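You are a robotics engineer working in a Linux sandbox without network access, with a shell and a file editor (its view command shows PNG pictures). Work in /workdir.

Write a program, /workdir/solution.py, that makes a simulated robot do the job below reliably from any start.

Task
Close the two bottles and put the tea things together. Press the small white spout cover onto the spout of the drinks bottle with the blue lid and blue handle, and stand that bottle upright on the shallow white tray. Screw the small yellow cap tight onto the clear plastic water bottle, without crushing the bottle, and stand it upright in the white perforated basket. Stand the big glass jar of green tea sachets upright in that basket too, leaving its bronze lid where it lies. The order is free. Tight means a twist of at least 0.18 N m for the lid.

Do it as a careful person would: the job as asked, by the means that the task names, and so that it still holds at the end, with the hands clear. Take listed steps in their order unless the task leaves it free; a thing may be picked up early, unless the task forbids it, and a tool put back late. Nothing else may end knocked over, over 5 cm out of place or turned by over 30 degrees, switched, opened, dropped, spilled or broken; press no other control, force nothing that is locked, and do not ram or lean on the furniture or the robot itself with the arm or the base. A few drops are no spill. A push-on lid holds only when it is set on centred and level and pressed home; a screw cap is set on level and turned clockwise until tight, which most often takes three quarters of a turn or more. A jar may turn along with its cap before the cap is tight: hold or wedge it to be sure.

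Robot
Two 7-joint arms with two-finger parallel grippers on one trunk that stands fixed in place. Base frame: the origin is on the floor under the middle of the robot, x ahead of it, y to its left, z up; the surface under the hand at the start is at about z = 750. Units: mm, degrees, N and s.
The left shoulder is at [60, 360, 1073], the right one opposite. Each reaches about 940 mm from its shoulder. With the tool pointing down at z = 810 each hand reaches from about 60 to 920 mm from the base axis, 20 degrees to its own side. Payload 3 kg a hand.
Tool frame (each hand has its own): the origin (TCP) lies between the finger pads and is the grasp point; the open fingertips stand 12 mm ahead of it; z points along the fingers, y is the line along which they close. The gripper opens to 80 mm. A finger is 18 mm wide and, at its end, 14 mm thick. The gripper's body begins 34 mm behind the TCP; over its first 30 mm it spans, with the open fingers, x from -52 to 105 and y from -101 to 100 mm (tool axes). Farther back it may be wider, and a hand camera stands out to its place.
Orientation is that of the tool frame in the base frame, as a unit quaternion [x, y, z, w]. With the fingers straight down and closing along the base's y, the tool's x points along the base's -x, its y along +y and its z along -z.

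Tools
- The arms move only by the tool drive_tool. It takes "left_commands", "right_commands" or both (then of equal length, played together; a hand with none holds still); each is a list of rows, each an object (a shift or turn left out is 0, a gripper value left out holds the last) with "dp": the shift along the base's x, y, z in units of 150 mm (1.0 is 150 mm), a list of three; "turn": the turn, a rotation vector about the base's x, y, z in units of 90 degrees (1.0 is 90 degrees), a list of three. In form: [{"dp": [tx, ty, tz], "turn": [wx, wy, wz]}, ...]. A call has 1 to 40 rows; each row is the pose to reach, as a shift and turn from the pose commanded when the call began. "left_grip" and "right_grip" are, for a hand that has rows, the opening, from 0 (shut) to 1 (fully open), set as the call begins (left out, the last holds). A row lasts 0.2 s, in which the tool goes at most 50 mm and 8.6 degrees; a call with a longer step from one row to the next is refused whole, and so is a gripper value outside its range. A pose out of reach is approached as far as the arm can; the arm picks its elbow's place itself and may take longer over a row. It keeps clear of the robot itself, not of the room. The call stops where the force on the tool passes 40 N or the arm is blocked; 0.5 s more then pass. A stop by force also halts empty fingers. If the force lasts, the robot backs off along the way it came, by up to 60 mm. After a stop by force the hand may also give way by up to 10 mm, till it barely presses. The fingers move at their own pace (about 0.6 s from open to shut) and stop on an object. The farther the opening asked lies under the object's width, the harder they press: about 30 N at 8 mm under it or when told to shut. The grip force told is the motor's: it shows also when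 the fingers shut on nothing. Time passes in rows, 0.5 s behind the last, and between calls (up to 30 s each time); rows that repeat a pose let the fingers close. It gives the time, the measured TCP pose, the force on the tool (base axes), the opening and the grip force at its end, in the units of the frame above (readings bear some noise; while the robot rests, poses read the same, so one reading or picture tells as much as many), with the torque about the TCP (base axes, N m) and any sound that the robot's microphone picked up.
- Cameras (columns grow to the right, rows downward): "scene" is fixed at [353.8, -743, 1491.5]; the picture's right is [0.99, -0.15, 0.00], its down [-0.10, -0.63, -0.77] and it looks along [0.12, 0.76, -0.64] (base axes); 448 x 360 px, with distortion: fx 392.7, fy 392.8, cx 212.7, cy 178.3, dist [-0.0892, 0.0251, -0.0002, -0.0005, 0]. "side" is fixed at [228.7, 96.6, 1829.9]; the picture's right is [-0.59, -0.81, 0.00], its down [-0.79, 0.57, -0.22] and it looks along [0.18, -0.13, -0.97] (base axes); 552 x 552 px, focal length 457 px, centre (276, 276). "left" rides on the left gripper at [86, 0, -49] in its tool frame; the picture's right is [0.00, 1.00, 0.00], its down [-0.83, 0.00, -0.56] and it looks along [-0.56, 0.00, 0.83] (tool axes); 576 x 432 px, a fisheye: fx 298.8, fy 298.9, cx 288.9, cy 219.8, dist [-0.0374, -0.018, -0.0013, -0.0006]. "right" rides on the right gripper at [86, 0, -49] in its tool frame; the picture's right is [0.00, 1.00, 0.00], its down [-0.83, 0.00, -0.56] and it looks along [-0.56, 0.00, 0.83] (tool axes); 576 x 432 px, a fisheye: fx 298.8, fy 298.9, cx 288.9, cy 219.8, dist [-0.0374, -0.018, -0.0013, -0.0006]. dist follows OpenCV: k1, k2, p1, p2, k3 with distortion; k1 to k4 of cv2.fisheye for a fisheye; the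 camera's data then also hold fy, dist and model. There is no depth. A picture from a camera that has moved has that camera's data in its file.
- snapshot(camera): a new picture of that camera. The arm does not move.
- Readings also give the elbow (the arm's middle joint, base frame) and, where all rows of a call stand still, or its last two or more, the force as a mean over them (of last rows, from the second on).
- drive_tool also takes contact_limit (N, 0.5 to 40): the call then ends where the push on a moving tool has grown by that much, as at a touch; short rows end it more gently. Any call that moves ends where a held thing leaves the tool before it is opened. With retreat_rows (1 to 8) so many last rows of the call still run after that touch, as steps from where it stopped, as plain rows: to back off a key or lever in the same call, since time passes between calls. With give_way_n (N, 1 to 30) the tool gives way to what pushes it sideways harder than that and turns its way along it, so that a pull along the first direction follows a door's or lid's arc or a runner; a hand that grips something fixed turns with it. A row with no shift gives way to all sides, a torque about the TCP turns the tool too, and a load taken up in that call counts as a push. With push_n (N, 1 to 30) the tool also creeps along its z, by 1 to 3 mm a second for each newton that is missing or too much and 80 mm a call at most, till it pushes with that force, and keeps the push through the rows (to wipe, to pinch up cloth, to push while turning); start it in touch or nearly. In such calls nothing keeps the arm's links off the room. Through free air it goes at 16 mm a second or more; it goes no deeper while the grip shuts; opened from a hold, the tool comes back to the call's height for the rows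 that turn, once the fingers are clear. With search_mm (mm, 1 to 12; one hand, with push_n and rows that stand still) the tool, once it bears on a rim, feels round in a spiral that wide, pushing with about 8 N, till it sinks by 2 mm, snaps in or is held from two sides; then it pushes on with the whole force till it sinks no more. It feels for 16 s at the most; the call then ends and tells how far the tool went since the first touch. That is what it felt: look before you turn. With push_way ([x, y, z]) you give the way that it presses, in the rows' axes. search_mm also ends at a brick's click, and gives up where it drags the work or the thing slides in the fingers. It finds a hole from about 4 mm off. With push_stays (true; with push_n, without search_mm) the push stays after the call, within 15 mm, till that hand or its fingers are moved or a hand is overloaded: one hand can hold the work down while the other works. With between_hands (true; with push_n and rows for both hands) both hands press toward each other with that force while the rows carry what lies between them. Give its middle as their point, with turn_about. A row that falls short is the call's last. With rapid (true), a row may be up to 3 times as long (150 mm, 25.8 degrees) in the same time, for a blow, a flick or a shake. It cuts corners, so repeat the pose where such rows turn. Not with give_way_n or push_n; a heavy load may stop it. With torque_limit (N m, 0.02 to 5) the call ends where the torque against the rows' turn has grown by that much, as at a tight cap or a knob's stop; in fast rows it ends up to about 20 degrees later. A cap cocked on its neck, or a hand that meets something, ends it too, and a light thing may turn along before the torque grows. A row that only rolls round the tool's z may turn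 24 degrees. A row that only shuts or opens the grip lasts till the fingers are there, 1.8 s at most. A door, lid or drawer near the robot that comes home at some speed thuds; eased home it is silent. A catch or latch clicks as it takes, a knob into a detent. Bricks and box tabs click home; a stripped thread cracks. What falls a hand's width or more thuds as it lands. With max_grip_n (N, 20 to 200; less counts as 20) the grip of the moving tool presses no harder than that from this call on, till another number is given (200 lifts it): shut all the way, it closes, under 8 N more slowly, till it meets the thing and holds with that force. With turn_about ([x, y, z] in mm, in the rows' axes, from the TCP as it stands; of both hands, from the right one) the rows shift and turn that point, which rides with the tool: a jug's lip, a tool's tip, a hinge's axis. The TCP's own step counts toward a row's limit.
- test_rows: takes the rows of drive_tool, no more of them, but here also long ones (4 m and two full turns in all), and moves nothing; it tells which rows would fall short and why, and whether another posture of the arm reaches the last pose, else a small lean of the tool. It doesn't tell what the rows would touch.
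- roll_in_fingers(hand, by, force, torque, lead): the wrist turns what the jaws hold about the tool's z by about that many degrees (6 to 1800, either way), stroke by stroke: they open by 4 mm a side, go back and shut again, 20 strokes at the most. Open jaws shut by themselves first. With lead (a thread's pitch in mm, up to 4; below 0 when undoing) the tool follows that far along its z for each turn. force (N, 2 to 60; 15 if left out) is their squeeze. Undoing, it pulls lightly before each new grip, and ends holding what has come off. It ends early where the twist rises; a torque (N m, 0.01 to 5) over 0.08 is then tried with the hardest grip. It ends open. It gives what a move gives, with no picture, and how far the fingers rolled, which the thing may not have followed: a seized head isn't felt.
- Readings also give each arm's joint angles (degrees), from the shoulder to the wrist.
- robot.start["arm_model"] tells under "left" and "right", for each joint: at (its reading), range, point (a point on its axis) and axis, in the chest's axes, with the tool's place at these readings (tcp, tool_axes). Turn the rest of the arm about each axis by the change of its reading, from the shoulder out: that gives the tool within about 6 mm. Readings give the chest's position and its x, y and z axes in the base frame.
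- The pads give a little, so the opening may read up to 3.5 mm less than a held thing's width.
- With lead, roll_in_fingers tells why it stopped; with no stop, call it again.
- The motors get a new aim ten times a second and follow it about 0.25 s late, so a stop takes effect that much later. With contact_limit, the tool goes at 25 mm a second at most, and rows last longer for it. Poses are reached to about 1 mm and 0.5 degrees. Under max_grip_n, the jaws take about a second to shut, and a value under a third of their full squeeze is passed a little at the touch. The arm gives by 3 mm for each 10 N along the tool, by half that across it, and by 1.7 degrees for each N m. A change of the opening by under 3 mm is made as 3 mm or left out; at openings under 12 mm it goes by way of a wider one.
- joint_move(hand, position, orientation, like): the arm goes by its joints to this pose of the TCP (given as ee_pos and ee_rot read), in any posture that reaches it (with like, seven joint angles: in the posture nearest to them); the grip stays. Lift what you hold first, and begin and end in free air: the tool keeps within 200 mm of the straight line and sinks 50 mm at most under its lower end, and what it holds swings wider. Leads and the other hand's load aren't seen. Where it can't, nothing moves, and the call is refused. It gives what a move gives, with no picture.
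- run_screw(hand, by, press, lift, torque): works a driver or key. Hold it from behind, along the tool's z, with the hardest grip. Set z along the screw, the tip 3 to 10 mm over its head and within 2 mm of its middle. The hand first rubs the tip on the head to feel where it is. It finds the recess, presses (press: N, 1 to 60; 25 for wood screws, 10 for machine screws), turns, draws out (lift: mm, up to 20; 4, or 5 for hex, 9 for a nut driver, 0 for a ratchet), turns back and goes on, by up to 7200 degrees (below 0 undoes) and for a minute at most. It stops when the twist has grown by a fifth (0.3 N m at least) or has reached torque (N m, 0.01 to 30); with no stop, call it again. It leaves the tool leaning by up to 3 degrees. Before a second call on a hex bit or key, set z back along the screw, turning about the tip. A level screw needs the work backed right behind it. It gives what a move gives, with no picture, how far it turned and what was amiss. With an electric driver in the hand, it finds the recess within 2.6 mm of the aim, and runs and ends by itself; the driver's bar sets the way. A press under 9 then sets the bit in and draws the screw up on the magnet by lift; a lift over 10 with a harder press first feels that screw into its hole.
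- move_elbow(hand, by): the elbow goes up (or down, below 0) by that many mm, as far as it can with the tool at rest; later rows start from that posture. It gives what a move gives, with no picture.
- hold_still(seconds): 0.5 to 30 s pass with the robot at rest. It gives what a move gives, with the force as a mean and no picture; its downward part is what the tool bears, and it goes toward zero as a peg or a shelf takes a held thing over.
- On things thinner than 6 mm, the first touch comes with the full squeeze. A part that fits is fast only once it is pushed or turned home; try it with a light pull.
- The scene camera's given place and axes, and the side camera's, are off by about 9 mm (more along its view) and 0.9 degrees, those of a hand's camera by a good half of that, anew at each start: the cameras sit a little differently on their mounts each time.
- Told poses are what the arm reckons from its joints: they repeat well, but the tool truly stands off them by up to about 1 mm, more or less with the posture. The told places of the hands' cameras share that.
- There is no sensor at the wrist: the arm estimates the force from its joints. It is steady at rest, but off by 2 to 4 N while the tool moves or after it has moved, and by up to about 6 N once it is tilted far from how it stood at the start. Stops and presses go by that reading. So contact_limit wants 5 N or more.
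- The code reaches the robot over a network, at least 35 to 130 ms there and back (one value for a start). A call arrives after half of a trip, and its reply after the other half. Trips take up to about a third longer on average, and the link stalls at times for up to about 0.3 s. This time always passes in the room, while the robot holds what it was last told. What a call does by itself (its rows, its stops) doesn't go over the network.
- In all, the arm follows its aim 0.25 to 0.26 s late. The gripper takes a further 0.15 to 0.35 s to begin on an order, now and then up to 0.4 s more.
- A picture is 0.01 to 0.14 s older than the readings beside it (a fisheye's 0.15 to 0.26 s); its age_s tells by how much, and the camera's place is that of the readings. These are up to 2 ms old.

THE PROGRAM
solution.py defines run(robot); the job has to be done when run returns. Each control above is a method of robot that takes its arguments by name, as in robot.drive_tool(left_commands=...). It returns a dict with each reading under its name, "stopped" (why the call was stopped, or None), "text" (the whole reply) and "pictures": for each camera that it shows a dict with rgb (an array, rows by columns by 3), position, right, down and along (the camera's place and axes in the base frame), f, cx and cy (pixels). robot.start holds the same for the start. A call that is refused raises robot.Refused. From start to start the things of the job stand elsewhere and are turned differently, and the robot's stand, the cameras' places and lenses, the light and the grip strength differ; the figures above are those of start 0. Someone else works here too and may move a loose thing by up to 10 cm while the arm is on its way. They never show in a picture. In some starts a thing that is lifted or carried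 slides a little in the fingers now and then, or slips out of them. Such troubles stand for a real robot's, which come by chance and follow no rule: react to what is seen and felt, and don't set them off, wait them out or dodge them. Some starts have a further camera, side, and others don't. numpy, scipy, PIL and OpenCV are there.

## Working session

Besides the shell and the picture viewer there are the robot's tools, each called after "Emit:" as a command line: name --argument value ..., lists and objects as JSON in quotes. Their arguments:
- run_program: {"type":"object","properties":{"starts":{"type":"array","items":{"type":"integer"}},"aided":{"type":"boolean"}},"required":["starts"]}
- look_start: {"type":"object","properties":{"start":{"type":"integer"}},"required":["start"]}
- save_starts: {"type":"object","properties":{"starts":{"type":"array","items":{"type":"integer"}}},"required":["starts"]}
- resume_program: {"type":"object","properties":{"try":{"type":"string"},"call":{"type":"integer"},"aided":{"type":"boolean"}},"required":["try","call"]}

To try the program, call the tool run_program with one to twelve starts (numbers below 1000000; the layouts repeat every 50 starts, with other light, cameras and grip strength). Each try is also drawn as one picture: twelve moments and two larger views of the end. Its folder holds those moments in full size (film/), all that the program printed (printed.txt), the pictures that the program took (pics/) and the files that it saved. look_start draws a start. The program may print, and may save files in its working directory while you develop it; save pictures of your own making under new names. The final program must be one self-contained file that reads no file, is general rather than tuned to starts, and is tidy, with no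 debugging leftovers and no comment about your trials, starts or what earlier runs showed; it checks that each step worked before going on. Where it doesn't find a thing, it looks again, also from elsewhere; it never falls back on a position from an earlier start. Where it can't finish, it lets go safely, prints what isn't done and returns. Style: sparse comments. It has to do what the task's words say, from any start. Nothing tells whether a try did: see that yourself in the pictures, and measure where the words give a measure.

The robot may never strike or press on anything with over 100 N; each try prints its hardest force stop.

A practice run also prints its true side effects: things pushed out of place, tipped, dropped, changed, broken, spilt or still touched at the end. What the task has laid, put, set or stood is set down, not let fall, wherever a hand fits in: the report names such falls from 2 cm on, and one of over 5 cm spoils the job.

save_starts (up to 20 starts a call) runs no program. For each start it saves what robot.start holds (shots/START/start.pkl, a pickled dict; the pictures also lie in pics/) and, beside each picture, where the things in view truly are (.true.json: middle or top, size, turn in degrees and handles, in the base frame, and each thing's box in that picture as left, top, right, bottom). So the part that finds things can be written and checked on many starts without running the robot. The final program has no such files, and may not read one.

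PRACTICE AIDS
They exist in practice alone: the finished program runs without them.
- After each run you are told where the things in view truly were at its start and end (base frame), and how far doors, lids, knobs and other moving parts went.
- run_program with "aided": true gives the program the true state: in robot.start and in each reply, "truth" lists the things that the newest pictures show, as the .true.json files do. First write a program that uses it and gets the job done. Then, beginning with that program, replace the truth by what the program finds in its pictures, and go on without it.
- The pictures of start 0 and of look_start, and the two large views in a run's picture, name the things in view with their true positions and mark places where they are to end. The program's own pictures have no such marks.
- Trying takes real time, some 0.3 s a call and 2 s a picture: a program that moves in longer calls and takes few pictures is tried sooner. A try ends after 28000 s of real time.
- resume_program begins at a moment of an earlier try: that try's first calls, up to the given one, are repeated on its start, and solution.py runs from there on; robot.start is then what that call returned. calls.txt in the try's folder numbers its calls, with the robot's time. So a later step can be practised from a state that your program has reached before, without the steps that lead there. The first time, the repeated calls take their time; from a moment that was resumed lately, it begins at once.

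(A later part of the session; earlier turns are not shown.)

```bash
cd /workdir; cat src/30_eyes.py
```

```text
def near_arc(eye, half):
    return bearing(eye) + np.arange(-half, half + 1, 8.0)


def gapes(views, name, pose):
    """Whether the dark mouth of a cap or cover shows, with its waist at this pose."""
    dark = align(views, lambda eye: [(hoop(BORE[name], -WAIST[name]), HOLLOW)], pose, (1.5, 1.5, 0, 0, 0))[1]
    note('   hollow', float(dark))  #D
    return dark > 0.19


# The edges that each thing shows to an eye, in its own frame.
SHAPES = {
    "water": lambda eye: [(hoop(16.2, 199.3, near_arc(eye, 100), -1), YELLOWER),
                          (hoop(14.4, 201.8, near_arc(eye, 80)), BLUER), (hoop(12.2, 213.9), DRAWN)],
    "capped": lambda eye: [(drum(eye, 15.1, 198.3, 216.3), YELLOWER)],
    "jar": lambda eye: [(hoop(41.5, 177), DRAWN), (hoop(41, 201), DRAWN),
                        (drum(eye, 61.8, 10, 154, (False, True), 0.04), DRAWN)],
    "blue": lambda eye: [(drum(eye, 43.5, 132, 165.7), PALER), (hoop(43, 165.7), WHITER)],
    "spout": lambda eye: [(drum(eye, 5.9, 170, 192.3), WARMER), (hoop(3.2, 193.8), DARKER)],
    "covered": lambda eye: [(drum(eye, 11.6, LID_Z, LID_Z + 31), WARMER)],
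    "cap": lambda eye: [(drum(eye, 15.2, 0.5, 12.8), YELLOWER)],
    "cover": lambda eye: [(drum(eye, 11.6, 0.7, 31.4), COOLER)],
    "basket": lambda eye: [(border(287, 199, 80), WHITER)],
    "tray": lambda eye: [(border(170, 110, 21), WHITER)],
}
# The least support by which a shape counts as seen: (in one near view, in several far ones).
LEAST = {"water": (0.18, 0.09), "capped": (0.25, 0.18), "jar": (0.15, 0.11), "blue": (0.18, 0.22),
         "spout": (0.18, 1), "covered": (0.13, 1), "cap": (0.25, 0.25), "cover": (0.17, 0.19),
         "basket": (0.2, 0.3), "tray": (0.2, 0.22)}
SURE = 1.6
# Things on their sides: (their edges, the least support, where along the axis their colour shows).
LYING = {
    "water": (lambda eye: SHAPES["capped"](eye) + [(drum(eye, 31, 20, 140, (False, False)), DRAWN)], 0.22, 210),
    "blue": (lambda eye: [(drum(eye, 43.5, 132, 165.7), COOLER), (drum(eye, 41, 10, 130, (False, False)), DRAWN)],
             0.2, 150),
    "cap": (SHAPES["cap"], 0.25, 6.5),
    "cover": (SHAPES["cover"], 0.19, 15.5),
}
# The edges of a cap or cover that show between the fingers.
IN_HAND = {
    "cap": lambda eye: [(hoop(15.3, 1, near_arc(eye, 72), -1), YELLOWER),
                        (hoop(15, 13.4, near_arc(-eye, 56), 1), YELLOWER)],
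    "cover": lambda eye: [(hoop(11.6, 1, near_arc(eye, 72), -1), DRAWN), (hoop(11.6, 31.7, near_arc(-eye, 56), 1), DRAWN),
                          (drum(eye, 11.6, 0, 12, (False, False)), DRAWN)],
}


def yellow(colours):
    return ramp(-colours @ COOL, 0.3, 0.6)


def yellow_line(colours):
    cool = colours @ COOL
    return np.clip((cv2.GaussianBlur(cool, (0, 0), 2.5) - cool) / 0.2, -0.6, 0.6)


def grey(colours):
    return ramp(colours @ COOL, 0.05, 0.25)


def white(colours):
    return ramp(colours @ COOL, 0.1, 0.22) * ramp(colours @ LIGHT, -0.3, 0.1)


def blue(colours):
    return ramp(colours @ COOL, 0.33, 0.55)


def green(colours):
    return ramp(colours[..., 1] - np.maximum(colours[..., 0], colours[..., 2]), 0.05, 0.15)


def wooden(colours):
    cool, light, greenish = (colours @ measure for measure in (COOL, LIGHT, GREEN))
    return ramp(cool, 0.22, 0.14) * ramp(cool, -0.36, -0.26) * ramp(light, -0.9, -0.6) * ramp(greenish, -0.08, -0.05)


# Patches of colour that give a thing away: (height, colour, length, width, rounding, width of the surround).
PATCHES = {
    "basket": [(80, grey, 287, 199, 25, 20)],
    "tray": [(21, white, 170, 110, 15, 15)],
    "jar": [(80, green, 100, 100, 50, 50)],
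    "blue": [(160, blue, 84, 84, 42, 25)],
    "water": [(200, yellow_line, 34, 34, 17, 5), (130, grey, 62, 62, 31, 20)],
    "cap": [(8, yellow, 30, 30, 15, 15)],
    "cover": [(22, grey, 22, 22, 11, 15)],
}
LYING_PATCHES = {
    "water": [(35, yellow, 26, 26, 13, 15)],
    "blue": [(55, blue, 64, 64, 32, 32)],
    "cap": [(15, yellow, 24, 24, 12, 15)],
    "cover": [(14, grey, 26, 26, 13, 15)],
}


def candidates(chart, views, patches, allowed):
    """The places and headings where the patches of colour stand out, the best first."""
    yaws = np.arange(0, 180, 6) if patches[0][2] != patches[0][3] else np.zeros(1)
    scores = np.zeros((len(yaws), *allowed.shape), np.float32)
    for z, colour, length, width, rounding, surround in patches:
        picture = chart.blend(views, TABLE + z, colour)
        reach = int((np.hypot(length, width) / 2 + surround) / chart.step)
        cells = mesh(*[np.arange(-reach, reach + 1) * chart.step] * 2).reshape(2 * reach + 1, -1, 2)
        for score, yaw in zip(scores, yaws):
            out = Solids([0, 0, yaw, length / 2 - rounding, width / 2 - rounding, rounding, 0, 0]).plan_distance(cells)
            inner, outer = (out < 0) & (out > -surround), (out > 0) & (out < surround)
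            score += cv2.filter2D(picture, -1, (inner / inner.sum() - outer / outer.sum())[..., 0])
    best = np.where(allowed, scores.max(0), -1)
    while True:
        cell = np.unravel_index(best.argmax(), best.shape)
        yield make_pose(chart.xy[cell], TABLE, yaws[scores[:, cell[0], cell[1]].argmax()])
        best[np.linalg.norm(chart.xy - chart.xy[cell], axis=-1) < 30] = -1


def rising_edge(profile, places, reach=12):
    return places[reach:][np.convolve(profile, np.repeat([1, -1], reach), "valid").argmax()]


def handle_heading(views, pose):
    angles = np.arange(0, 360, 3.0)
    points = at_height(pose[:2] + np.array([52, 60, 68])[:, None, None] * heading(angles), pose[2] + 145)
    blues = sum(blue(colours) * seen for colours, seen in (view.sample(view.project(points)) for view in views))
    apart = np.abs(wrap(angles - angles[:, None]))
    return angles[((13 * (apart < 7) - 5 * (apart < 20)) @ blues.sum(0)).argmax()]


# Where the left hand looks from, in rounds: (x from the table's near edge, y, z, heading, lean).
TOURS = [
    [(320, 180, 1130, 0, 0), (380, 160, 1100, -60, 0), (320, 120, 1100, -150, -10)],
    [(320, 40, 1100, 50, 0), (190, 200, 1080, -90, 0)],
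    [(200, 60, 1050, 0, -15), (450, 60, 1050, 0, 10), (300, 60, 1050, -120, 0), (200, 260, 1050, -30, -15)],
]


class Eyes:
    """Finds the table and the things on it with the hands' cameras."""

    def __init__(self, rig):
        self.rig, self.world, self.things = rig, rig.world, rig.world.things
        self.cameras = {h: Camera(rig.robot.start["pictures"][h], rig.pose(h)[:3]) for h in HANDS}
        self.chart = Chart(2.5)
        self.table = self.view = None
        self.mapped = False

    def snap(self, hand):
        picture = self.rig.robot.snapshot(camera=hand)["pictures"][hand]
        return View(picture, self.cameras[hand], self.rig.pose(hand), self.rig.gap(hand))

    def tour(self, stops):
        rig, views = self.rig, []
        for hand in HANDS:
            for x, y, z, az, lean in stops:
                with suppress(Setback):
                    xy = (65 + x + 0.7 * self.world.corner[0], y * SIDE[hand])
                    rig.travel(hand, make_pose(xy, z, az * SIDE[hand], lean), 80)
                    Rec.tag = 'survey'  #D
                    views.append(self.snap(hand))
            rig.park(hand)
        return views

    def find_table(self, views):
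        """Learn the wood's colour and where the table's near left corner is."""
        x, y = np.moveaxis(self.chart.xy, -1, 0)
        near, left = (340, 445) if self.world.corner is None else self.world.corner
        region = (np.abs(x - near - 310) < 250) & (np.abs(y - left + 445) < 300)
        for camera in self.cameras.values():
            laid = [self.chart.lay(view, TABLE) for view in views if view.camera is camera]
            camera.wood = camera.wood + np.median(np.concatenate([c[region & (seen > 0)] for c, seen in laid]), 0)
        wood = self.chart.blend(views, TABLE, wooden)
        near = rising_edge(wood[:160, np.abs(y[0]) < 350].mean(1), x[:, 0])
        left = rising_edge(wood[np.abs(x[:, 0] - near - 130) < 110].mean(0)[:-150:-1], y[0, ::-1])
        self.world.corner = np.array([near, left])
        clutter = Solids([row for row in self.world.clutter() if row[6] <= TABLE])
        self.table = (x > near + 8) & (y < left - 8) & (clutter.plan_distance(self.chart.xy).min(-1) > 8)
        self.table &= x < near + 780

    def fit(self, views, name, pose, span):
        """The thing as the views show it near the pose, and its support as a multiple of the least."""
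        near = len(views) == 1

        def best(shape, around, reach):
            found, score = align(views, SHAPES[shape], around, (reach, reach, 0, 5 * (name in BOXES), 0))
            return found, score / LEAST[shape][0 if near else 1]

        pose = make_pose(pose[:2], TABLE if name in BOXES else self.world.floor(pose[:2]), pose[3])
        found, score = best(name, pose, span * {"jar": 2, "blue": 1.2}.get(name, 1))
        known, grip = self.things.get(name), np.zeros(2)
        stayed = known and known.tilt != 90 and np.linalg.norm(found[:2] - known.xy) < 10
        closed, tilt = known and known.closed, known.tilt if stayed else 0
        if name == "water":
            capped, sure = best("capped", pose, span)
            note('   water/capped', score, sure)  #D
            closed = sure > score if near else closed
            if closed:
                found, score = capped, sure
        elif name == "blue" and near:
            (bare, sure), (covered, surer) = (best(shape, found, 11) for shape in ("spout", "covered"))
            note('   blue/spout/covered', score, sure, surer)  #D
            closed = surer > sure
            grip, score = (covered if closed else bare)[:2] - found[:2], min(score, max(sure, surer))
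            askew = wrap(bearing(grip) - bearing(SPOUT) - found[3])
            found[3] += askew * (abs(askew) > 35)
        elif name == "blue" and stayed and known.grip.any():
            found[3], grip = known.yaw, known.grip
        elif name == "blue":
            found[3] = handle_heading(views, found)
            grip = turned(SPOUT, found[3])
        elif name in BORE and near:
            tilt = 180 * gapes(views, name, found + (0, 0, WAIST[name], 0, 180))
        return Thing(name, found[:2], found[3], found[2], grip, closed, tilt), score

    def fit_lying(self, views, name, xy, span):
        """The same for a thing on its side whose colour shows near xy."""
        edges, least, patch = LYING[name]
        shape, known = lowered(edges, WAIST[name]), self.things.get(name)
        foot, shifts = self.world.floor(xy), mesh(*[np.linspace(-span, span, 7)] * 2)
        guesses = []
        for yaw in np.arange(0, 360, 10):
            poses = Thing(name, xy + shifts + (WAIST[name] - patch) * heading(yaw), yaw, foot, tilt=90).pose()
            scores = support(views, shape, poses, span / 3)
            guesses.append((scores.max(), poses[scores.argmax()]))
        guesses.sort(key=lambda guess: -guess[0])
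        found, score = max((align(views, shape, pose, (5, 5, 0, 10, 0)) for _, pose in guesses[:3]), key=lambda f: f[1])
        if known and name in BORE:
            found[3] = known.yaw + wrap(found[3] - known.yaw, 180)
            facing = unit(views[0].frame()[0] - found[:3])[:2] @ heading(found[3])
            note('   facing', float(facing))  #D
            if len(views) == 1 and abs(facing) > 0.35:
                found[3] += 180 * (facing > 0)
                found[3] += 180 * (not gapes(views, name, found))
        return Thing(name, found[:2], found[3], foot, closed=known and known.closed, tilt=90), score / least

    def refit(self, views, name, span):
        """The thing near where it was last seen; a cap or cover may have rolled over."""
        known = self.things[name]
        options = [] if known.tilt == 90 and name in PARTS else [self.fit(views, name, known.pose(), span)]
        if known.tilt == 90 or (name in BORE and options[0][1] < SURE):
            xy = known.xy + (LYING[name][2] - WAIST[name]) * heading(known.yaw)
            options.append(self.fit_lying(views, name, xy, span))
        return max(options, key=lambda option: option[1])

    def past_things(self, views, but=()):
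        """The views less what the known things take up in them."""
        hulls = [hull for name, thing in self.things.items() if name not in but for hull in thing.hulls()]
        return [view.without(hulls) for view in views]

    def find(self, views, name):
        """Update the thing from where it was last seen or from anywhere on the table; False if it isn't seen."""
        options = []
        views = self.past_things(views, BORE if name in BORE else [name, *BOXES])
        if name in self.things:
            thing, score = self.refit(views, name, 8)
            options.append((thing, 1.2 * score))
        for pose in islice(candidates(self.chart, views, PATCHES[name], self.table), 6):
            if all(score < SURE for _, score in options):
                options.append(self.fit(views, name, pose, 10))
        if name in LYING and all(score < SURE for _, score in options):
            options += [self.fit_lying(views, name, pose[:2], 15)
                        for pose in islice(candidates(self.chart, views, LYING_PATCHES[name], self.table), 3)]
        thing, score = max(options, key=lambda option: option[1])
        chk(thing, score, np.array([o[1] for o in options]))  #D
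        if score > 1:
            self.things[name] = thing
        return score > 1

    def find_litter(self, views):
        """Whatever else covers the wood is kept clear of as a low box; returns the cells that it covers."""
        covered = self.chart.blend(self.past_things(views), TABLE + 10, lambda colours: 1 - wooden(colours)) > 0.5
        covered = cv2.morphologyEx(np.uint8(covered & self.table), cv2.MORPH_OPEN, np.ones((9, 9)))
        count, labels = cv2.connectedComponents(covered)
        boxes = (cv2.minAreaRect(np.float32(self.chart.xy[labels == k])) for k in range(1, count))
        self.world.litter = [(*middle, yaw, max(length / 2 - 15, 0), max(width / 2 - 15, 0), 17, 0, TABLE + 55)
                             for middle, (length, width), yaw in boxes]
        note('litter', np.array(self.world.litter).reshape(-1, 8)[:, :5].round().astype(int).tolist())  #D
        return cv2.dilate(covered, np.ones((5, 5))) > 0

    def learn_room(self):
        """Find the table and set up the cameras; returns the views taken for it."""
        views = []
        for hand in HANDS:
            drawn_back = np.r_[440, self.rig.pose(hand)[1:]]
            self.rig.move(hand, [drawn_back, make_pose((400, 230 * SIDE[hand]), 1150, 0, -20)], 80)
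            Rec.tag = 'first'  #D
            views.append(self.snap(hand))
        self.find_table(views)
        for hand in HANDS:
            self.rig.park(hand)
        views += self.tour(TOURS[0] + TOURS[1])
        calibrate(views)
        self.find_table(views)
        note('corner', self.world.corner, [c.mount for c in self.cameras.values()])  #D
        return views

    def survey(self, names):
        """Look the table over, from more and more places until all is found; returns what wasn't."""
        views, missing = [], list(names)
        for stops in TOURS[1:] if self.table is None else TOURS:
            views += self.learn_room() if self.table is None else self.tour(stops)
            missing = [name for name in missing if not self.find(views, name)]
            if not missing:
                break
        if not self.mapped:
            covered = self.find_litter(views)
            if not missing:
                self.mapped, self.table = True, self.table & ~covered
        return missing

    def look(self, hand, name):
        """Measure the thing from where the hand stands."""
        Rec.tag = 'look_' + name  #D
        self.view = self.snap(hand)
        thing, score = self.refit([self.view], name, 12)
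        chk(thing, score)  #D
        if score < 1:
            raise Setback(f"the {name} isn't where it was")
        self.things[name] = thing
        return thing

    def confirm(self, hand, box):
        """Make sure, looking past what stands on or hangs over it, that the box is still in its place."""
        Rec.tag = 'over_' + box  #D
        view, shape = self.past_things([self.snap(hand)], BOXES)[0], SHAPES[box]
        pose, score = align([view], shape, self.things[box].pose(), (5, 5, 0, 2, 0))
        lines = (pose[:2] + np.arange(-110, 111, 2)[:, None] * heading(pose[3] + a) for a in (0, 90))
        elsewhere = max(support([view], shape, make_pose(line, *pose[2:])).max() for line in lines)
        rim = pose[:3] + shape(None)[0][0][0] @ own_axes(pose).T
        seen = view.sample(view.project(rim)[None])[1].sum()
        note('  confirm', box, float(score), float(elsewhere), seen, pose - self.things[box].pose())  #D
        if score < 0.33 * (seen - 6) / (seen + 8) or elsewhere > max(1.1 * score, 0.25):
            raise Setback(f"the {box} isn't where it was")

    def slide(self, name, depth):
        """How far the held cap or cover has slid from its place in the fingers, by the last look."""
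        pose = self.view.pose
        usual = pose + np.r_[1.4 * heading(pose[3]), -depth - 0.8, 0, 0]
        found, score = align([self.view], IN_HAND[name], usual, (8, 0, 8, 0, 0), True)
        shift = (found - usual)[:3]
        note('  slide', name, shift, float(score), 'true', true_thing(name) and np.r_[true_thing(name).xy, true_thing(name).foot + depth] - pose[:3], Rec.truth.get(NAMES[name], {}).get('tilt'))  #D
        return shift * (score > 0.17 and np.linalg.norm(shift) > 2.0)
```

```bash
cd /workdir; sed -n 1,310p src/40_job.py
```

```text
# How things are taken: (height of the TCP, opening beforehand, width held, greatest lean).
GRIPS = {
    "water": (207, 58, 28, 70),
    "capped": (213, 60, 31, 40),
    "jar": (187, 30, 4.6, 30),
    "blue": (186, 40, 11, 30),
    "covered": (196, 46, 23, 20),
    "cap": (14, 54, 31, 40),
    "cover": (25, 46, 23, 40),
}
CLOSED = {"water": "capped", "blue": "covered"}
HEADINGS = np.arange(-210, 91, 15)
HOLD_Z, HOLD_LEAN, HOLD_WIDTH = TABLE + 132, 80.0, 61.0
CAP_SEAT, COVER_TOP, WATCH_Z = 206.5, LID_Z + 31, TABLE + 330
TIGHT = 0.3
# The change of lean that topples a cap or cover on, by its tilt; the first and last lean to raise a bottle.
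SWINGS = {"cap": {90: 45, 180: 76}, "cover": {90: 76, 180: 60}}
LOW_LEANS = (-46, -30, -15, 0, 15, 30)
RAISING = [(-60, 30), (-45, 45), (-30, 60), (40, -50), (30, -60)]

Step = namedtuple("Step", "text thing done ready act")


def spread(spots, apart, most):
    """The first few spots that lie apart from one another."""
    kept = []
    for spot in spots:
        if all(np.linalg.norm(spot - other) > apart for other in kept):
            kept.append(spot)
            if len(kept) == most:
                break
    return kept


def look_height(pose):
    """How far over a grasp the hand stops to look; leaning forward lowers its camera."""
    return HOVER + np.clip(pose[..., 4], 0, 30)


class Job:
    def __init__(self, robot):
        self.world = World()
        self.things = self.world.things
        self.rig = Rig(robot, self.world)
        self.eyes = Eyes(self.rig)
        self.done, self.missing = set(), []
        self.load = {}
        Rec.job = self  #D

    def grip_of(self, name):
        return GRIPS[CLOSED[name] if name in CLOSED and self.things[name].closed else name]

    def ways(self, hand, name):
        """Ways to take a thing: (heading, lean, side of the jar's rim)."""
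        lean = self.grip_of(name)[3]
        leans = LOW_LEANS if self.things[name].tilt else np.arange(-lean, lean + 1, 10)
        return mesh(HEADINGS * SIDE[hand], leans, (-1, 1) if name == "jar" else (0,))

    def grasp_pose(self, thing, way):
        az, lean, side = np.moveaxis(way, -1, 0)
        xy = thing.xy + thing.grip + JAR_RIM * side[..., None] * heading(az + 90)
        height, tips = self.grip_of(thing.name)[0], heading(np.abs(lean)) @ (12, 9)
        if thing.tilt == 90:
            height, az = ROUND[thing.name][0][0], az - wrap(az - thing.yaw, 90 if thing.name in BORE else 180)
        elif thing.tilt:
            height = WAIST[thing.name]
        return make_pose(xy, thing.foot + np.maximum(height, tips + 2), az, lean)

    def rate_ways(self, hand, thing, ways, **context):
        poses = self.grasp_pose(thing, ways)
        cost = self.rig.rate(hand, poses, self.grip_of(thing.name)[1], look_height(poses), **context)
        cost[np.abs(poses[:, 3] - ways[:, 0]) > 8] = np.inf
        return cost + np.abs(ways[:, 1]) / 25 + np.abs(ways[:, 0] + 30 * SIDE[hand]) / 200

    def straight_way(self, hand, thing, **context):
        """The least cost of taking a thing straight from above, and the way."""
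        ways = mesh(HEADINGS * SIDE[hand], [0], [0])
        cost = self.rate_ways(hand, thing, ways, target=thing.name, **context)
        return cost.min(), ways[cost.argmin()]

    def landing(self, name, goal, turn):
        thing = self.things[name]
        return Thing(name, goal.xy, thing.yaw + turn, goal.foot, turned(thing.grip, turn), thing.closed, thing.tilt)

    def pairings(self, thing, ways, over):
        """Which way of taking goes with which way of setting down, to keep the thing as it is or turn it over."""
        turn, swing, side = np.moveaxis(ways - ways[:, None], -1, 0)
        if not over:
            return (swing == 0) & (side == 0) & (np.abs(turn) < 140)
        upward = swing * np.round(heading(ways[:, :1] - thing.yaw)[..., 0]) if thing.tilt == 90 else np.abs(swing)
        return upward >= SWINGS[thing.name][thing.tilt]

    def plan_transfer(self, name, goals, over=False):
        """The best hand, way to take, way to set down and goal; None if there is none."""
        rig, thing, solids = self.rig, self.things[name], self.world.solids([name])
        best = (np.inf, None)
        for hand in HANDS:
            ways = self.ways(hand, name)
            pick = self.rate_ways(hand, thing, ways, target=name)
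            if not np.isfinite(pick).any():
                continue
            turn, paired = ways[:, 0] - ways[:, :1], self.pairings(thing, ways, over)
            for goal in goals:
                place = self.rate_ways(hand, goal, ways, solids=solids)
                pairs = np.where(paired, pick[:, None] + place + np.abs(turn) / 150, np.inf)
                for _ in range(5):
                    i, j = np.unravel_index(pairs.argmin(), pairs.shape)
                    if pairs[i, j] >= best[0]:
                        break
                    start = self.grasp_pose(thing, ways[i])
                    end = self.grasp_pose(self.landing(name, goal, turn[i, j]), ways[j])
                    effort = rig.carry_route(hand, name, start, end, rig.postures(hand, start[None])[0][0], 0.95)[1]
                    if pairs[i, j] + effort / 300 < best[0]:
                        best = (pairs[i, j] + effort / 300, (hand, ways[i], ways[j], goal))
                    if np.isfinite(effort):
                        break
                    near = [(np.abs(ways - ways[k]) <= (30, 10, 0)).all(1) for k in (i, j)]
                    pairs[np.ix_(*near)] = np.inf
        return best[1]

    def holds(self, hand, name):
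        lying = name in BORE and name in self.things and self.things[name].tilt == 90
        widths = [self.grip_of(name)[2]] + ([2 * WAIST[name]] if lying else [])
        return any(abs(self.rig.gap(hand) - width) < 3.6 for width in widths)

    def let_go(self, hand, name):
        self.rig.grip(hand, self.grip_of(name)[1])
        self.load.pop(hand, None)
        self.rig.move(hand, self.rig.pose(hand) + UP * HOVER)

    def take(self, hand, name, way):
        rig, known = self.rig, self.things[name]
        grasp = self.grasp_pose(known, way)
        rig.tried.append((hand, grasp))
        rig.travel(hand, grasp + UP * look_height(grasp), self.grip_of(name)[1], onward=[grasp], target=name)
        for _ in range(2 if name in BORE and way[1] <= 10 else 1):
            thing = self.eyes.look(hand, name)
            reverse = thing.tilt == 90 and abs(wrap(thing.yaw - known.yaw)) > 90
            if np.linalg.norm(thing.xy - known.xy) > 20 or thing.tilt != known.tilt or reverse:
                raise Setback(f"the {name} has moved or turned over")
            grasp = self.grasp_pose(thing, way)
            if np.linalg.norm((rig.pose(hand) - grasp - UP * 34)[:3]) > 1.0:
                rig.move(hand, grasp + UP * 34, self.grip_of(name)[1], within=1.0)
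        if not rig.feel(hand, grasp):
            rig.grip(hand, 0, max_grip_n=200)
            if self.holds(hand, name):
                self.load[hand] = name
                return grasp
        self.let_go(hand, name)
        raise Setback(f"the {name} wasn't gripped")

    def set_down(self, hand, name, end, slack=np.inf):
        """Lower the thing by feel and let go, unless it meets something higher up than the slack allows."""
        rig = self.rig
        if rig.pose(hand)[2] > end[2] + 55:
            rig.glide(hand, [end + UP * 50], 12)
        for limit in (5, 9):
            touched = rig.feel(hand, end - UP * 6, limit, 3)
            note('set down', name, touched, rig.pose(hand) - end, rig.gap(hand))  #D
            if rig.pose(hand)[2] < end[2] + 6:
                break
        held = self.holds(hand, name)
        if held and rig.pose(hand)[2] > end[2] + slack:
            raise Setback(f"something is in the way under the {name}")
        self.things[name].foot = self.world.floor(self.things[name].xy)
        self.let_go(hand, name)
        if not held:
            raise Setback(f"the {name} slipped out of the fingers")

    def carry(self, hand, name, route):
        """Carry the held thing along the route, keeping track of where it is."""
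        rig, thing, start = self.rig, self.things[name], self.rig.pose(hand)
        stopped = rig.glide(hand, route)
        now = rig.pose(hand)
        turn = now[3] - start[3]
        there = Thing(name, now[:2] + turned(thing.xy - start[:2], turn), foot=thing.foot + now[2] - start[2])
        self.things[name] = self.landing(name, there, turn)
        if stopped or not self.holds(hand, name):
            st(rig, hand, 'LOST'); Rec.tag = 'lost'; rig.robot.snapshot(camera=hand); tr(name)  #D
            raise Setback(f"the {name} didn't arrive: {stopped}")

    def transfer(self, name, plan, box=None):
        """Carry out the plan; if that fails, the thing goes back to where it was."""
        rig, (hand, way, last, goal) = self.rig, plan
        note('transfer', name, hand, way, last, self.things[name].xy, goal.xy)  #D
        grasp = self.take(hand, name, way)
        end = self.grasp_pose(self.landing(name, goal, last[0] - way[0]), last)
        route = rig.carry_route(hand, name, grasp, end)[0]
        if route is None:
            self.let_go(hand, name)
            raise Setback(f"there is no way to carry the {name}")
        self.done.discard(name)
        try:
            self.carry(hand, name, route)
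            if box:
                self.eyes.confirm(hand, box)
            self.set_down(hand, name, end, 13 if box == "tray" else 42)
        except Setback:
            if self.holds(hand, name):
                back = route[np.linalg.norm(route - rig.pose(hand), axis=1).argmin()::-1]
                with suppress(Setback):
                    self.carry(hand, name, back + UP * np.maximum(rig.pose(hand)[2] - back[:, 2:3], 0))
                self.set_down(hand, name, np.r_[rig.pose(hand)[:2], grasp[2], rig.pose(hand)[3:]])
            elif hand in self.load:
                self.let_go(hand, name)
            raise
        if last[1] != way[1]:
            self.things[name] = Thing(name, goal.xy, end[3] + 180 * (last[1] < way[1]), tilt=self.things[name].tilt - 90)
        rig.park(hand)

    def plan_relay(self, name, goals, over):
        """A transfer to a spot from which one of the goals can be reached."""
        thing = self.things[name]
        spots, spare = self.world.free_spots(ROUND[name][0][0] + 10, [name], 30)
        detour = np.linalg.norm(spots - thing.xy, axis=1) + np.linalg.norm(spots - goals[0].xy, axis=1)
        cost = np.linalg.norm(spots - (560, 0), axis=1) + detour - 2 * np.minimum(spare, 60)
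        for spot in spread(spots[np.argsort(cost)], 60, 10):
            plan = self.plan_transfer(name, [Thing(name, spot)])
            if plan:
                self.things[name] = self.landing(name, plan[3], plan[2][0] - plan[1][0])
                onward = self.plan_transfer(name, goals, over)
                self.things[name] = thing
                if onward:
                    return plan
        return None

    def move_thing(self, name, goals, box=None, over=False):
        """Carry it to one of the goals, by way of a spot in between where no hand reaches both."""
        for _ in range(3 if goals else 0):
            plan = self.plan_transfer(name, goals, over)
            if plan:
                return self.transfer(name, plan, box)
            plan = self.plan_relay(name, goals, over)
            if plan:
                self.transfer(name, plan)
            elif not (name in BORE and self.make_room(self.things[name].xy)):
                break
        raise Setback(f"the {name} can't be carried there now")

    def make_room(self, xy):
        """Carry the nearest bottle or jar away from this place; False if none is in the way."""
        distance, name = min((np.linalg.norm(self.things[name].xy - xy) - ROUND[name][0][0], name)
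                             for name in ("jar", *PARTS) if name in self.things)
        thing = self.things[name]
        if distance > 130 or thing.tilt or self.inside(name, "basket"):
            return False
        spots, spare = self.world.free_spots(ROUND[name][0][0] + 10, [name])
        cost = np.linalg.norm(spots - thing.xy, axis=1) + 4 * np.maximum(240 - np.linalg.norm(spots - xy, axis=1), 0)
        self.move_thing(name, [Thing(name, spot) for spot in spread(spots[np.argsort(cost)], 60, 6)])
        return True

    def inside(self, name, box):
        return (name in self.things and box in self.things
                and self.things[box].contains(self.things[name].xy, 0.8 * ROUND[name][0][0]))

    def slots(self, name, box):
        holder = self.things[box]
        foot = TABLE + BOXES[box][3]
        if box == "tray":
            return [Thing(name, holder.xy, foot=foot)]
        mate, offset = {"jar": ("water", 45), "water": ("jar", 69)}[name]
        sides = [-np.sign(holder.local(self.things[mate].xy)[0])] if self.inside(mate, box) else (-1, 1)
        return [Thing(name, holder.xy + s * offset * heading(holder.yaw), foot=foot) for s in sides]

    def put_in(self, name, box):
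        self.move_thing(name, self.slots(name, box), box)
        self.done.add(name)

    def hold_pose(self, xy, az, back=0.0, rise=0.0):
        return make_pose(xy - (3 + back) * heading(az), HOLD_Z + rise, az, HOLD_LEAN)

    def stations(self, spots, bias):
        """Ways to work on the water bottle at these spots, best first: (spot, holder, its heading, the other's)."""
        rig, solids, cap = self.rig, self.world.solids(["water"]), self.things.get("cap")
        options = []
        if cap:
            bias = bias + 4 * np.clip(1 - (np.linalg.norm(spots - cap.xy, axis=1) - 140) / 50, 0, 2)

        def fetching(hand, *extra):
            return self.straight_way(hand, cap, solids=self.world.solids(["cap", "water"], extra))[0] if cap else 0

        unhindered = {hand: fetching(hand) for hand in HANDS}
        for holder in HANDS:
            if unhindered[OTHER[holder]] < np.inf:
                grid = mesh(np.arange(len(spots)), -SIDE[holder] * np.arange(20, 121, 20))
                k, az = grid[:, 0].astype(int), grid[:, 1]
                cost = sum(rig.rate(holder, self.hold_pose(spots[k], az, back, rise), 80, 20, solids=solids)
                           for back, rise in ((0, 0), (20, 0), (65, 65))) * 0.7
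                cost += bias[k] + np.abs(np.abs(az) - 85) / 60 + unhindered[OTHER[holder]] / 2
                options += [(c, i, holder, a) for c, i, a in zip(cost, k, az) if np.isfinite(c)]
        for _, i, holder, az in sorted(options)[:120]:
            hand = OTHER[holder]
            posture = rig.postures(holder, self.hold_pose(spots[i], az)[None])[0][0]
            turns = np.arange(-180, 61, 30) * SIDE[hand]
            cost = rig.rate(hand, make_pose(spots[i], TABLE + 218, turns), 50, 80, solids=solids, other=posture)
            sweep = np.convolve(cost, np.ones(5), "valid") + np.abs(turns[2:-2] + 60 * SIDE[hand]) / 100
            sweep += rig.rate(hand, make_pose(spots[i], WATCH_Z, turns[2:-2] - 45), 50, 5, solids=solids, other=posture)
            allowed = np.inf if len(spots) == 1 else max(2.5, unhindered[hand] + 0.5)
            if sweep.min() < np.inf and fetching(hand, Thing("water", spots[i])) < allowed:
                yield spots[i], holder, az, turns[2:-2][sweep.argmin()] - 45

    def station(self):
        """Bring the water bottle to where one hand can hold it while the other screws."""
        for _ in range(3):
            here = self.things["water"].xy
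            for station in self.stations(here[None], np.zeros(1)):
                return station
            spots, spare = self.world.free_spots(33, ["water"], 25)
```

```bash
cd /workdir; sed -n 311,612p src/40_job.py; cat dev/prelude.py; cat dev/undef.py
```

```text
            bias = np.linalg.norm(spots - here, axis=1) / 150 + np.clip(1 - spare / 60, 0, 1)
            spots = spread((station[0] for station in self.stations(spots, bias)), 45, 4)
            if not spots:
                break
            self.move_thing("water", [Thing("water", spot) for spot in spots])
        raise Setback("there is no room to work on the water bottle")

    def roomy_spots(self, name, near, hands):
        """Spots where one of the hands can take the cap or cover straight from above, the nearest first."""
        spots, spare = self.world.free_spots(45, [name])
        cost = np.linalg.norm(spots - near, axis=1) - 3 * np.minimum(spare, 100)
        for spot in spread(spots[np.argsort(cost)], 50, 20):
            if any(self.straight_way(hand, Thing(name, spot))[0] < 2 for hand in hands):
                yield Thing(name, spot)

    def lay_ready(self, name, hands, without=()):
        """Shift the cap or cover, if need be, to where one of the hands can take it straight from above."""
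        part, solids = self.things[name], self.world.solids([name, *without])
        if all(self.straight_way(hand, part, solids=solids)[0] == np.inf for hand in hands):
            self.move_thing(name, list(islice(self.roomy_spots(name, part.xy, hands), 4)))

    def fetch(self, hand, name):
        """Pick up the cap or the cover."""
        cost, way = self.straight_way(hand, self.things[name])
        if cost == np.inf:
            raise Setback(f"the {name} can't be reached now")
        grasp = self.take(hand, name, way)
        self.rig.move(hand, grasp + UP * HOVER)
        del self.things[name]

    def put_back(self, hand, name):
        """Set the held cap or cover down on the table."""
        thing = next(self.roomy_spots(name, self.rig.pose(hand)[:2], [hand]), None)
        if thing is None:
            raise Setback(f"there is no room to put the {name} down")
        end = self.grasp_pose(thing, self.straight_way(hand, thing)[1])
        self.rig.travel(hand, end + UP * HOVER, onward=[end])
        self.things[name] = thing
        self.set_down(hand, name, end)

    def turn_over(self, name):
        """Give a fallen cap or cover a quarter turn toward upright."""
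        self.move_thing(name, list(islice(self.roomy_spots(name, self.things[name].xy, HANDS), 12)), over=True)

    def raising(self, bottle, way, last, shift):
        """The poses that raise a lying bottle by its top, shifting the hand toward its foot."""
        start, leans = self.grasp_pose(bottle, way), np.linspace(way[1], last, 13)
        cos, sin = heading(np.abs(leans - way[1])).T
        z = bottle.foot + (start[2] - bottle.foot) * cos + WAIST[bottle.name] * sin
        return make_pose(start[:2] - shift * (1 - cos[:, None]) * heading(bottle.yaw), z, start[3], leans)

    def plan_raising(self, bottle):
        """The best hand, way to take, last lean and shift."""
        rig, options = self.rig, []
        solids, gap = self.world.solids([bottle.name]), self.grip_of(bottle.name)[1]
        for hand, (first, last), shift in product(HANDS, RAISING, (30, 90, 150)):
            for az in HEADINGS * SIDE[hand]:
                if abs(wrap(az + 180 * (last < first) - bottle.yaw)) < 8:
                    plan = hand, np.array([az, first, 0]), last, shift
                    path = self.raising(bottle, *plan[1:])
                    ends = path[[0, -1]]
                    options.append((rig.rate(hand, ends, gap, look_height(ends), solids=solids).sum(), plan, path))
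        for cost, plan, path in sorted(options, key=lambda option: option[0]):
            q, poses, ok = rig.follow(plan[0], path[1:], path[0], rig.postures(plan[0], path[:1])[0][0])
            if cost < np.inf and ok and rig.clearance(plan[0], q, poses, gap, solids=solids).min() > 6:
                return plan
        raise Setback(f"there is no room to raise the {bottle.name}")

    def raise_bottle(self, name):
        rig, bottle = self.rig, self.things[name]
        hand, way, last, shift = self.plan_raising(bottle)
        note('raising', name, bottle.xy, bottle.yaw, hand, way, last, shift)  #D
        self.take(hand, name, way)
        path = self.raising(self.things[name], way, last, shift)
        rig.glide(hand, path + UP * 5, 10)
        st(rig, hand, 'raised'); tr(name)  #D
        self.things[name] = Thing(name, path[-1, :2], foot=bottle.foot, closed=bottle.closed)
        self.set_down(hand, name, path[-1])

    def seat(self, hand, name, onto, az, top, seat):
        """Lower the held cap or cover over the neck or spout, whose top and seat are given."""
        rig, depth = self.rig, GRIPS[name][0]
        for _ in range(3):
            for rise in (50, 14):
                thing = self.things[onto]
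                rig.move(hand, make_pose(thing.xy + thing.grip, thing.foot + top + depth + rise, az), within=1.0)
                thing = self.eyes.look(hand, onto)
            slide = self.eyes.slide(name, depth)
            pose = make_pose(thing.xy + thing.grip - slide[:2], thing.foot + depth - slide[2], az)
            rig.move(hand, pose + UP * (top + 5), within=0.5)
            rig.feel(hand, pose + UP * (seat - 4), 5, 2)
            note('seat', name, rig.pose(hand)[2] - pose[2] - seat, slide)  #D
            if rig.pose(hand)[2] - pose[2] > (top + seat) / 2:
                rig.stay(hand, 5, push_n=6, search_mm=4)
                note('searched', rig.pose(hand) - pose - UP * seat)  #D
            if not self.holds(hand, name):
                raise Setback(f"the {name} slipped out of the fingers")
            if rig.pose(hand)[2] - pose[2] < seat + 3:
                return
            rig.move(hand, rig.pose(hand) + UP * 15)
        raise Setback(f"the {name} doesn't go on")

    @contextmanager
    def steadying(self, holder, az):
        """One hand holds the water bottle lightly round its shoulder, watched by the other."""
        rig, hand = self.rig, OTHER[holder]
        before = self.eyes.look(hand, "water").xy
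        onward = [self.hold_pose(before, az, back) for back in (20, 0)]
        rig.travel(holder, self.hold_pose(before, az, 65, 65), 80, onward=onward, target="water")
        xy = self.eyes.look(hand, "water").xy
        try:
            rig.move(holder, self.hold_pose(xy, az, 20), step=15)
            rig.feel(holder, self.hold_pose(xy, az))
            width = rig.grip(holder, 0, max_grip_n=20)
            st(rig, holder, 'hold')  #D
            if abs(width - HOLD_WIDTH) > 8:
                raise Setback("the water bottle wasn't gripped")
            yield
        finally:
            rig.grip(holder, 80, max_grip_n=200)
            rig.move(holder, [self.hold_pose(xy, az, 20), self.hold_pose(xy, az, 65, 65)], step=15)

    def tighten(self, hand):
        """Screw the seated cap down, then turn on until the two hands feel that it is tight."""
        rig, holder = self.rig, OTHER[hand]
        rig.stay(hand, 5, push_n=5)
        del self.load[hand]
        self.things["water"].closed = True
        try:
            reply = rig.call("roll_in_fingers", hand=hand, by=900, force=15, torque=TIGHT, lead=3)
            note('rolled', reply.get('fingers rolled'), reply['stopped'], rig.heard); tr('cap', 'water')  #D
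            rig.grip(hand, 0, max_grip_n=200)
            rest = rig.twist(hand) - rig.twist(holder)
            for _ in range(8):
                rig.drive(hand, [rig.pose(hand) - [0, 0, 0, 3, 0]] * 5)
                note('twist', (rig.twist(hand) - rig.twist(holder) - rest) / 2, rig.twist(hand), rig.twist(holder), rig.pose(hand), rig.gap(hand))  #D
                if (rig.twist(hand) - rig.twist(holder) - rest) / 2 > TIGHT:
                    return
            raise Setback("the cap didn't get tight")
        finally:
            self.let_go(hand, "cap")

    def screw_cap(self):
        rig = self.rig
        if self.things["water"].closed:
            self.things.pop("cap", None)
        if "cap" in self.things:
            self.lay_ready("cap", HANDS, ["water"])
        _, holder, hold_az, az = self.station()
        hand, bottle = OTHER[holder], self.things["water"]
        note('station', self.things['water'].xy, holder, hold_az, az)  #D
        if "cap" in self.things:
            self.fetch(hand, "cap")
        rig.tried += [(holder, self.hold_pose(bottle.xy, hold_az)), (hand, make_pose(bottle.xy, WATCH_Z, az))]
        rig.travel(hand, make_pose(bottle.xy, WATCH_Z, az))
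        if hand not in self.load and not self.eyes.look(hand, "water").closed:
            raise Setback("the cap is nowhere to be seen")
        with self.steadying(holder, hold_az):
            if hand in self.load:
                self.seat(hand, "cap", "water", az, MOUTH_Z, CAP_SEAT)
            else:
                self.take(hand, "water", np.array([az, 0, 0]))
            self.tighten(hand)
        if self.eyes.look(hand, "water").closed:
            self.done.add("cap")
        tr('cap', 'water')  #D

    def press_home(self, hand):
        """Press on the cover with the shut fingertips, harder and harder, until it snaps."""
        rig, bottle = self.rig, self.things["blue"]
        touch = make_pose(bottle.xy + bottle.grip, bottle.foot + COVER_TOP + 12, rig.pose(hand)[3])
        rig.grip(hand, 0)
        rig.move(hand, touch + UP * 14, within=1.0)
        rig.feel(hand, touch - UP * 6, 6, 2)
        st(rig, hand, f'touch {touch}'); tr('cover')  #D
        for force in (15, 22, 30):
            if "snap" not in rig.heard:
                rig.stay(hand, 8, push_n=force)
                st(rig, hand, f'push{force} {rig.heard}'); tr('cover')  #D
        for step in (1, 3):
            if "snap" not in rig.heard:
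                rig.feel(hand, rig.pose(hand) - UP * 16, 39, step)
                st(rig, hand, f'hard{step} {rig.heard}'); tr('cover')  #D
        rig.move(hand, touch + UP * 45)
        rig.grip(hand, 46)

    def press_cover(self):
        rig, bottle = self.rig, self.things["blue"]
        ways = {hand: self.straight_way(hand, bottle) for hand in HANDS}
        hands = [hand for hand in HANDS if ways[hand][0] < np.inf]
        if not hands:
            raise Setback("no hand reaches the spout")
        if bottle.closed or "cover" not in self.things:
            hand = min(hands, key=lambda h: ways[h][0])
        else:
            self.lay_ready("cover", hands)
            hand = min(hands, key=lambda h: ways[h][0] + self.straight_way(h, self.things["cover"])[0])
            note('cover', hand, ways[hand])  #D
            self.fetch(hand, "cover")
            rig.heard = ""
        grasp = self.grasp_pose(bottle, ways[hand][1])
        rig.tried.append((hand, grasp))
        rig.travel(hand, grasp + UP * 80, onward=[grasp + UP * 10], target="blue")
        if hand in self.load:
            self.seat(hand, "cover", "blue", grasp[3], SPOUT_Z, LID_Z)
            self.let_go(hand, "cover")
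        if self.eyes.look(hand, "blue").closed and "snap" not in rig.heard:
            self.press_home(hand)
        if not self.eyes.look(hand, "blue").closed or "snap" not in rig.heard:
            raise Setback("the cover didn't snap on")
        self.done.add("cover")

    def steps(self):
        """The parts of the job, in their usual order."""
        def upright(*names):
            return all(name in self.things and not self.things[name].tilt for name in names)

        def fallen(name):
            act = self.raise_bottle if name in PARTS else self.turn_over
            return Step(f"stand up the fallen {name}", name, False, True, lambda: act(name))

        def closing(text, bottle, ready, act):
            part = PARTS[bottle]
            ready = ready and upright(bottle) and (upright(part) or part not in self.things)
            return Step(text, bottle, part in self.done, ready, act)

        def standing(text, name, box, ready):
            stands = name in self.done and name not in self.missing and self.inside(name, box)
            return Step(text, name, stands, ready and upright(name, box), lambda: self.put_in(name, box))

        return [
            *(fallen(name) for name, thing in self.things.items() if thing.tilt),
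            closing("screw the cap tight onto the water bottle", "water", True, self.screw_cap),
            standing("stand the jar in the basket", "jar", "basket", True),
            standing("stand the water bottle in the basket", "water", "basket", "cap" in self.done),
            standing("stand the drinks bottle on the tray", "blue", "tray", True),
            closing("press the cover onto the spout", "blue", self.inside("blue", "tray"), self.press_cover),
        ]

    def release(self, hand):
        """Lower what the hand holds until it bears on something, and let go."""
        name, pose = self.load.pop(hand, None), self.rig.pose(hand)
        if name and self.holds(hand, name):
            self.rig.feel(hand, np.r_[pose[:2], TABLE + 14, pose[3:]], 6)
            self.let_go(hand, name)

    def clear_hands(self):
        """Put down what a hand still holds, and withdraw both hands."""
        for hand in sorted(HANDS, key=lambda h: -self.rig.pose(h)[2]):
            name = self.load.get(hand)
            if name in BORE and self.holds(hand, name):
                self.put_back(hand, name)
            self.release(hand)
            self.rig.park(hand)

    def survey(self):
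        """Look the table over; returns the tall things whose place is no longer known."""
        names = [*BOXES, "jar", *PARTS]
        names += [part for name, part in PARTS.items() if not (name in self.things and self.things[name].closed)]
        self.missing = self.eyes.survey(names)
        return {"jar", *PARTS}.intersection(self.missing) - self.done

    def work(self):
        """Look, take the next step, and look again; while a tall thing is lost, only go after that."""
        tries = Counter()
        while max(tries["clear the hands"], tries["find what is lost"]) < 4:
            text = "clear the hands"
            try:
                if self.things:
                    self.clear_hands()
                lost = self.survey()
                tries["find what is lost"] += bool(lost)
                todo = [step for step in self.steps() if step.ready and not step.done and tries[step.text] < 9
                        and (step.thing in lost or not lost)]
                if not todo:
                    return
                step = min(todo, key=lambda s: tries[s.text] // 2)
                text = step.text
                note('STEP', text)  #D
                step.act()
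            except Setback as why:
                note('SETBACK', why, _tb.format_exc().splitlines()[-4].strip())  #D
                print(f"setback ({text}): {why}")
            tries[text] += 1

    def run(self):
        try:
            self.work()
        finally:
            for hand in HANDS:
                with suppress(Setback):
                    self.release(hand)
                    if self.things:
                        self.rig.park(hand)
            for step in self.steps():
                if not step.done:
                    print("not done:", step.text)


def run(robot):
    robot = Rec(robot)  #D
    Job(robot).run()


import pickle as _pk, time as _time, builtins as _b, traceback as _tb
np.set_printoptions(precision=1, suppress=True, linewidth=200)
_LOG = None
def note(*a):
    global _LOG
    if _LOG is None: _LOG = open('log.txt', 'w')
    _b.print(f'[{Rec.n}|{Rec.t:.0f}]', *[round(x, 2) if isinstance(x, float) else x for x in a], file=_LOG, flush=True)
WATCH = ['water bottle', 'big glass jar', 'blue bottle lid', 'lid', 'white spout cover', 'white plastic basket', 'shallow white tray', 'pink phone', 'game controller', 'bronze jar lid']
class Rec:
    job = None; n = 0; t = 0; truth = {}; k = 0; tag = ''
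    def __init__(s, r):
        s.r = r; s.start = r.start; s.Refused = r.Refused; s.last = r.start; s.eat(r.start)
    def eat(s, r):
        if 'left_ee_pos' in r: s.last = r; Rec.t = r['t']
        for x in r.get('truth') or []:
            o = Rec.truth.get(x['name']); Rec.truth[x['name']] = x
            if o and 'centre' in o and 'centre' in x and 'sachet' not in x['name'] and x['name'] in WATCH:
                d = np.linalg.norm(np.subtract(o['centre'], x['centre']))
                near = min(np.linalg.norm(np.subtract(s.last[h + '_ee_pos'], x['centre'])[:2]) + 99 * (s.last[h + '_grasp_force'] < 8) for h in HANDS)
                if (d > 4 and near > 60) or abs(o.get('tilt', 0) - x.get('tilt', 0)) > 2:
                    note('MOVED', x['name'], o['centre'], '->', x['centre'], 'yaw', o['yaw'], x['yaw'], 'tilt', x.get('tilt'), 'L', s.last['left_ee_pos'], 'R', s.last['right_ee_pos'])
        if r.get('text') and 'heard' in r['text']: note('HEARD', [l for l in r['text'].splitlines() if 'heard' in l])
        if r.get('stopped') and 'as much as was asked' not in r['stopped']: note('STOP', r['stopped'][:200])
    def __getattr__(s, name):
        f = getattr(s.r, name)
        def g(**kw):
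            r = f(**kw)
            if name != 'test_rows': Rec.n += 1
            s.eat(r)
            if name == 'snapshot':
                c = kw['camera']; d = dict(r['pictures'][c]); d.pop('rgb')
                d.update(cam=c, truth=r.get('truth'), n=Rec.n, tag=Rec.tag, state={k: v for k, v in s.last.items() if k.startswith(('left_', 'right_'))})
                d['png'] = cv2.imencode('.png', r['pictures'][c]['rgb'][..., ::-1])[1]
                d['job'] = dump_job(Rec.job)
                _pk.dump(d, open(f'v{Rec.n:03d}_{c}_{Rec.tag}.pkl', 'wb')); Rec.tag = ''
            return r
        return g
def st(rig, h, tag=''):
    L = rig.state
    note(tag, h, rig.pose(h), 'F', L[h+'_wrist_force'], 'M', L[h+'_moment'], 'gap', L[h+'_finger_gap'], 'gf', L[h+'_grasp_force'], 'q', np.round(L[h+'_joint angles']).astype(int), (L.get('stopped') or '')[:70])
NAMES = {'water': 'water bottle', 'jar': 'big glass jar', 'blue': 'blue drinks bottle', 'cap': 'lid', 'cover': 'white spout cover', 'basket': 'white basket', 'tray': 'shallow white tray'}
def tr(*names):
    for n in names:
        t = Rec.truth.get(NAMES.get(n, n))
        if t: note('    T', n, t.get('centre', t.get('top')), 'yaw', t['yaw'], 'tilt', t.get('tilt'), t.get('foot_top_z'))
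def true_thing(n, T=None):
    t = (T or Rec.truth).get(NAMES[n])
    if not t: return None
    xy = np.array(t.get('centre', t.get('top'))[:2]); foot = t.get('foot_top_z', [750])[0]
    if n == 'blue':
        return Thing(n, xy - 21 * heading(t['yaw']), t['yaw'], foot, turned([2.7, -7.3], t['yaw']))
    return Thing(n, xy, t['yaw'], foot, tilt=round(t.get('tilt', 0) / 90) * 90)
def chk(t, score, *more):
    u = true_thing(t.name)
    err = '' if u is None else (t.xy + t.grip - u.xy - u.grip, round(wrap(t.yaw - u.yaw, 180 if t.name in BOXES else 360), 1) if t.name in ('blue', 'tray', 'basket') else '')
    note('  see', t.name, t.xy, 'closed' * bool(t.closed), f'TILT {t.tilt} yaw {t.yaw:.0f}' * bool(t.tilt), 'score', float(score), *more, *err)
def dump_job(j):
    if j is None: return None
    return dict(things={k: dict(vars(t)) for k, t in j.things.items()}, corner=j.world.corner, litter=j.world.litter, done=set(j.done), load=dict(j.load),
                cams={h: dict(vars(c)) for h, c in j.eyes.cameras.items()}, table=None if j.eyes.table is None else np.packbits(j.eyes.table), angles=dict(j.rig.angles))
def load_job(j, d):
    for k, t in d['things'].items(): j.things[k] = Thing(k, t['xy']); vars(j.things[k]).update(t)
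    j.world.corner, j.world.litter, j.done, j.load = d['corner'], d['litter'], d['done'], d['load']; j.rig.angles.update(d['angles'])
    for h, c in d['cams'].items(): vars(j.eyes.cameras[h]).update(c)
    sh = j.eyes.chart.xy.shape[:2]; j.eyes.mapped = True; j.eyes.table = np.unpackbits(d['table'])[:sh[0] * sh[1]].reshape(sh) > 0
import ast,sys,builtins,symtable
src=open(sys.argv[1]).read(); top=symtable.symtable(src,'x','exec')
g={s.get_name() for s in top.get_symbols() if s.is_assigned() or s.is_imported() or s.is_namespace()}
used=set()
def walk(t):
    for s in t.get_symbols():
        if s.is_referenced() and (s.is_global() or t is top):
            used.add(s.get_name())
            if s.get_name() not in g and not hasattr(builtins,s.get_name()): print('undefined',s.get_name(),'in',t.get_name())
    for c in t.get_children(): walk(c)
walk(top); print('unused',sorted(g-used))
```

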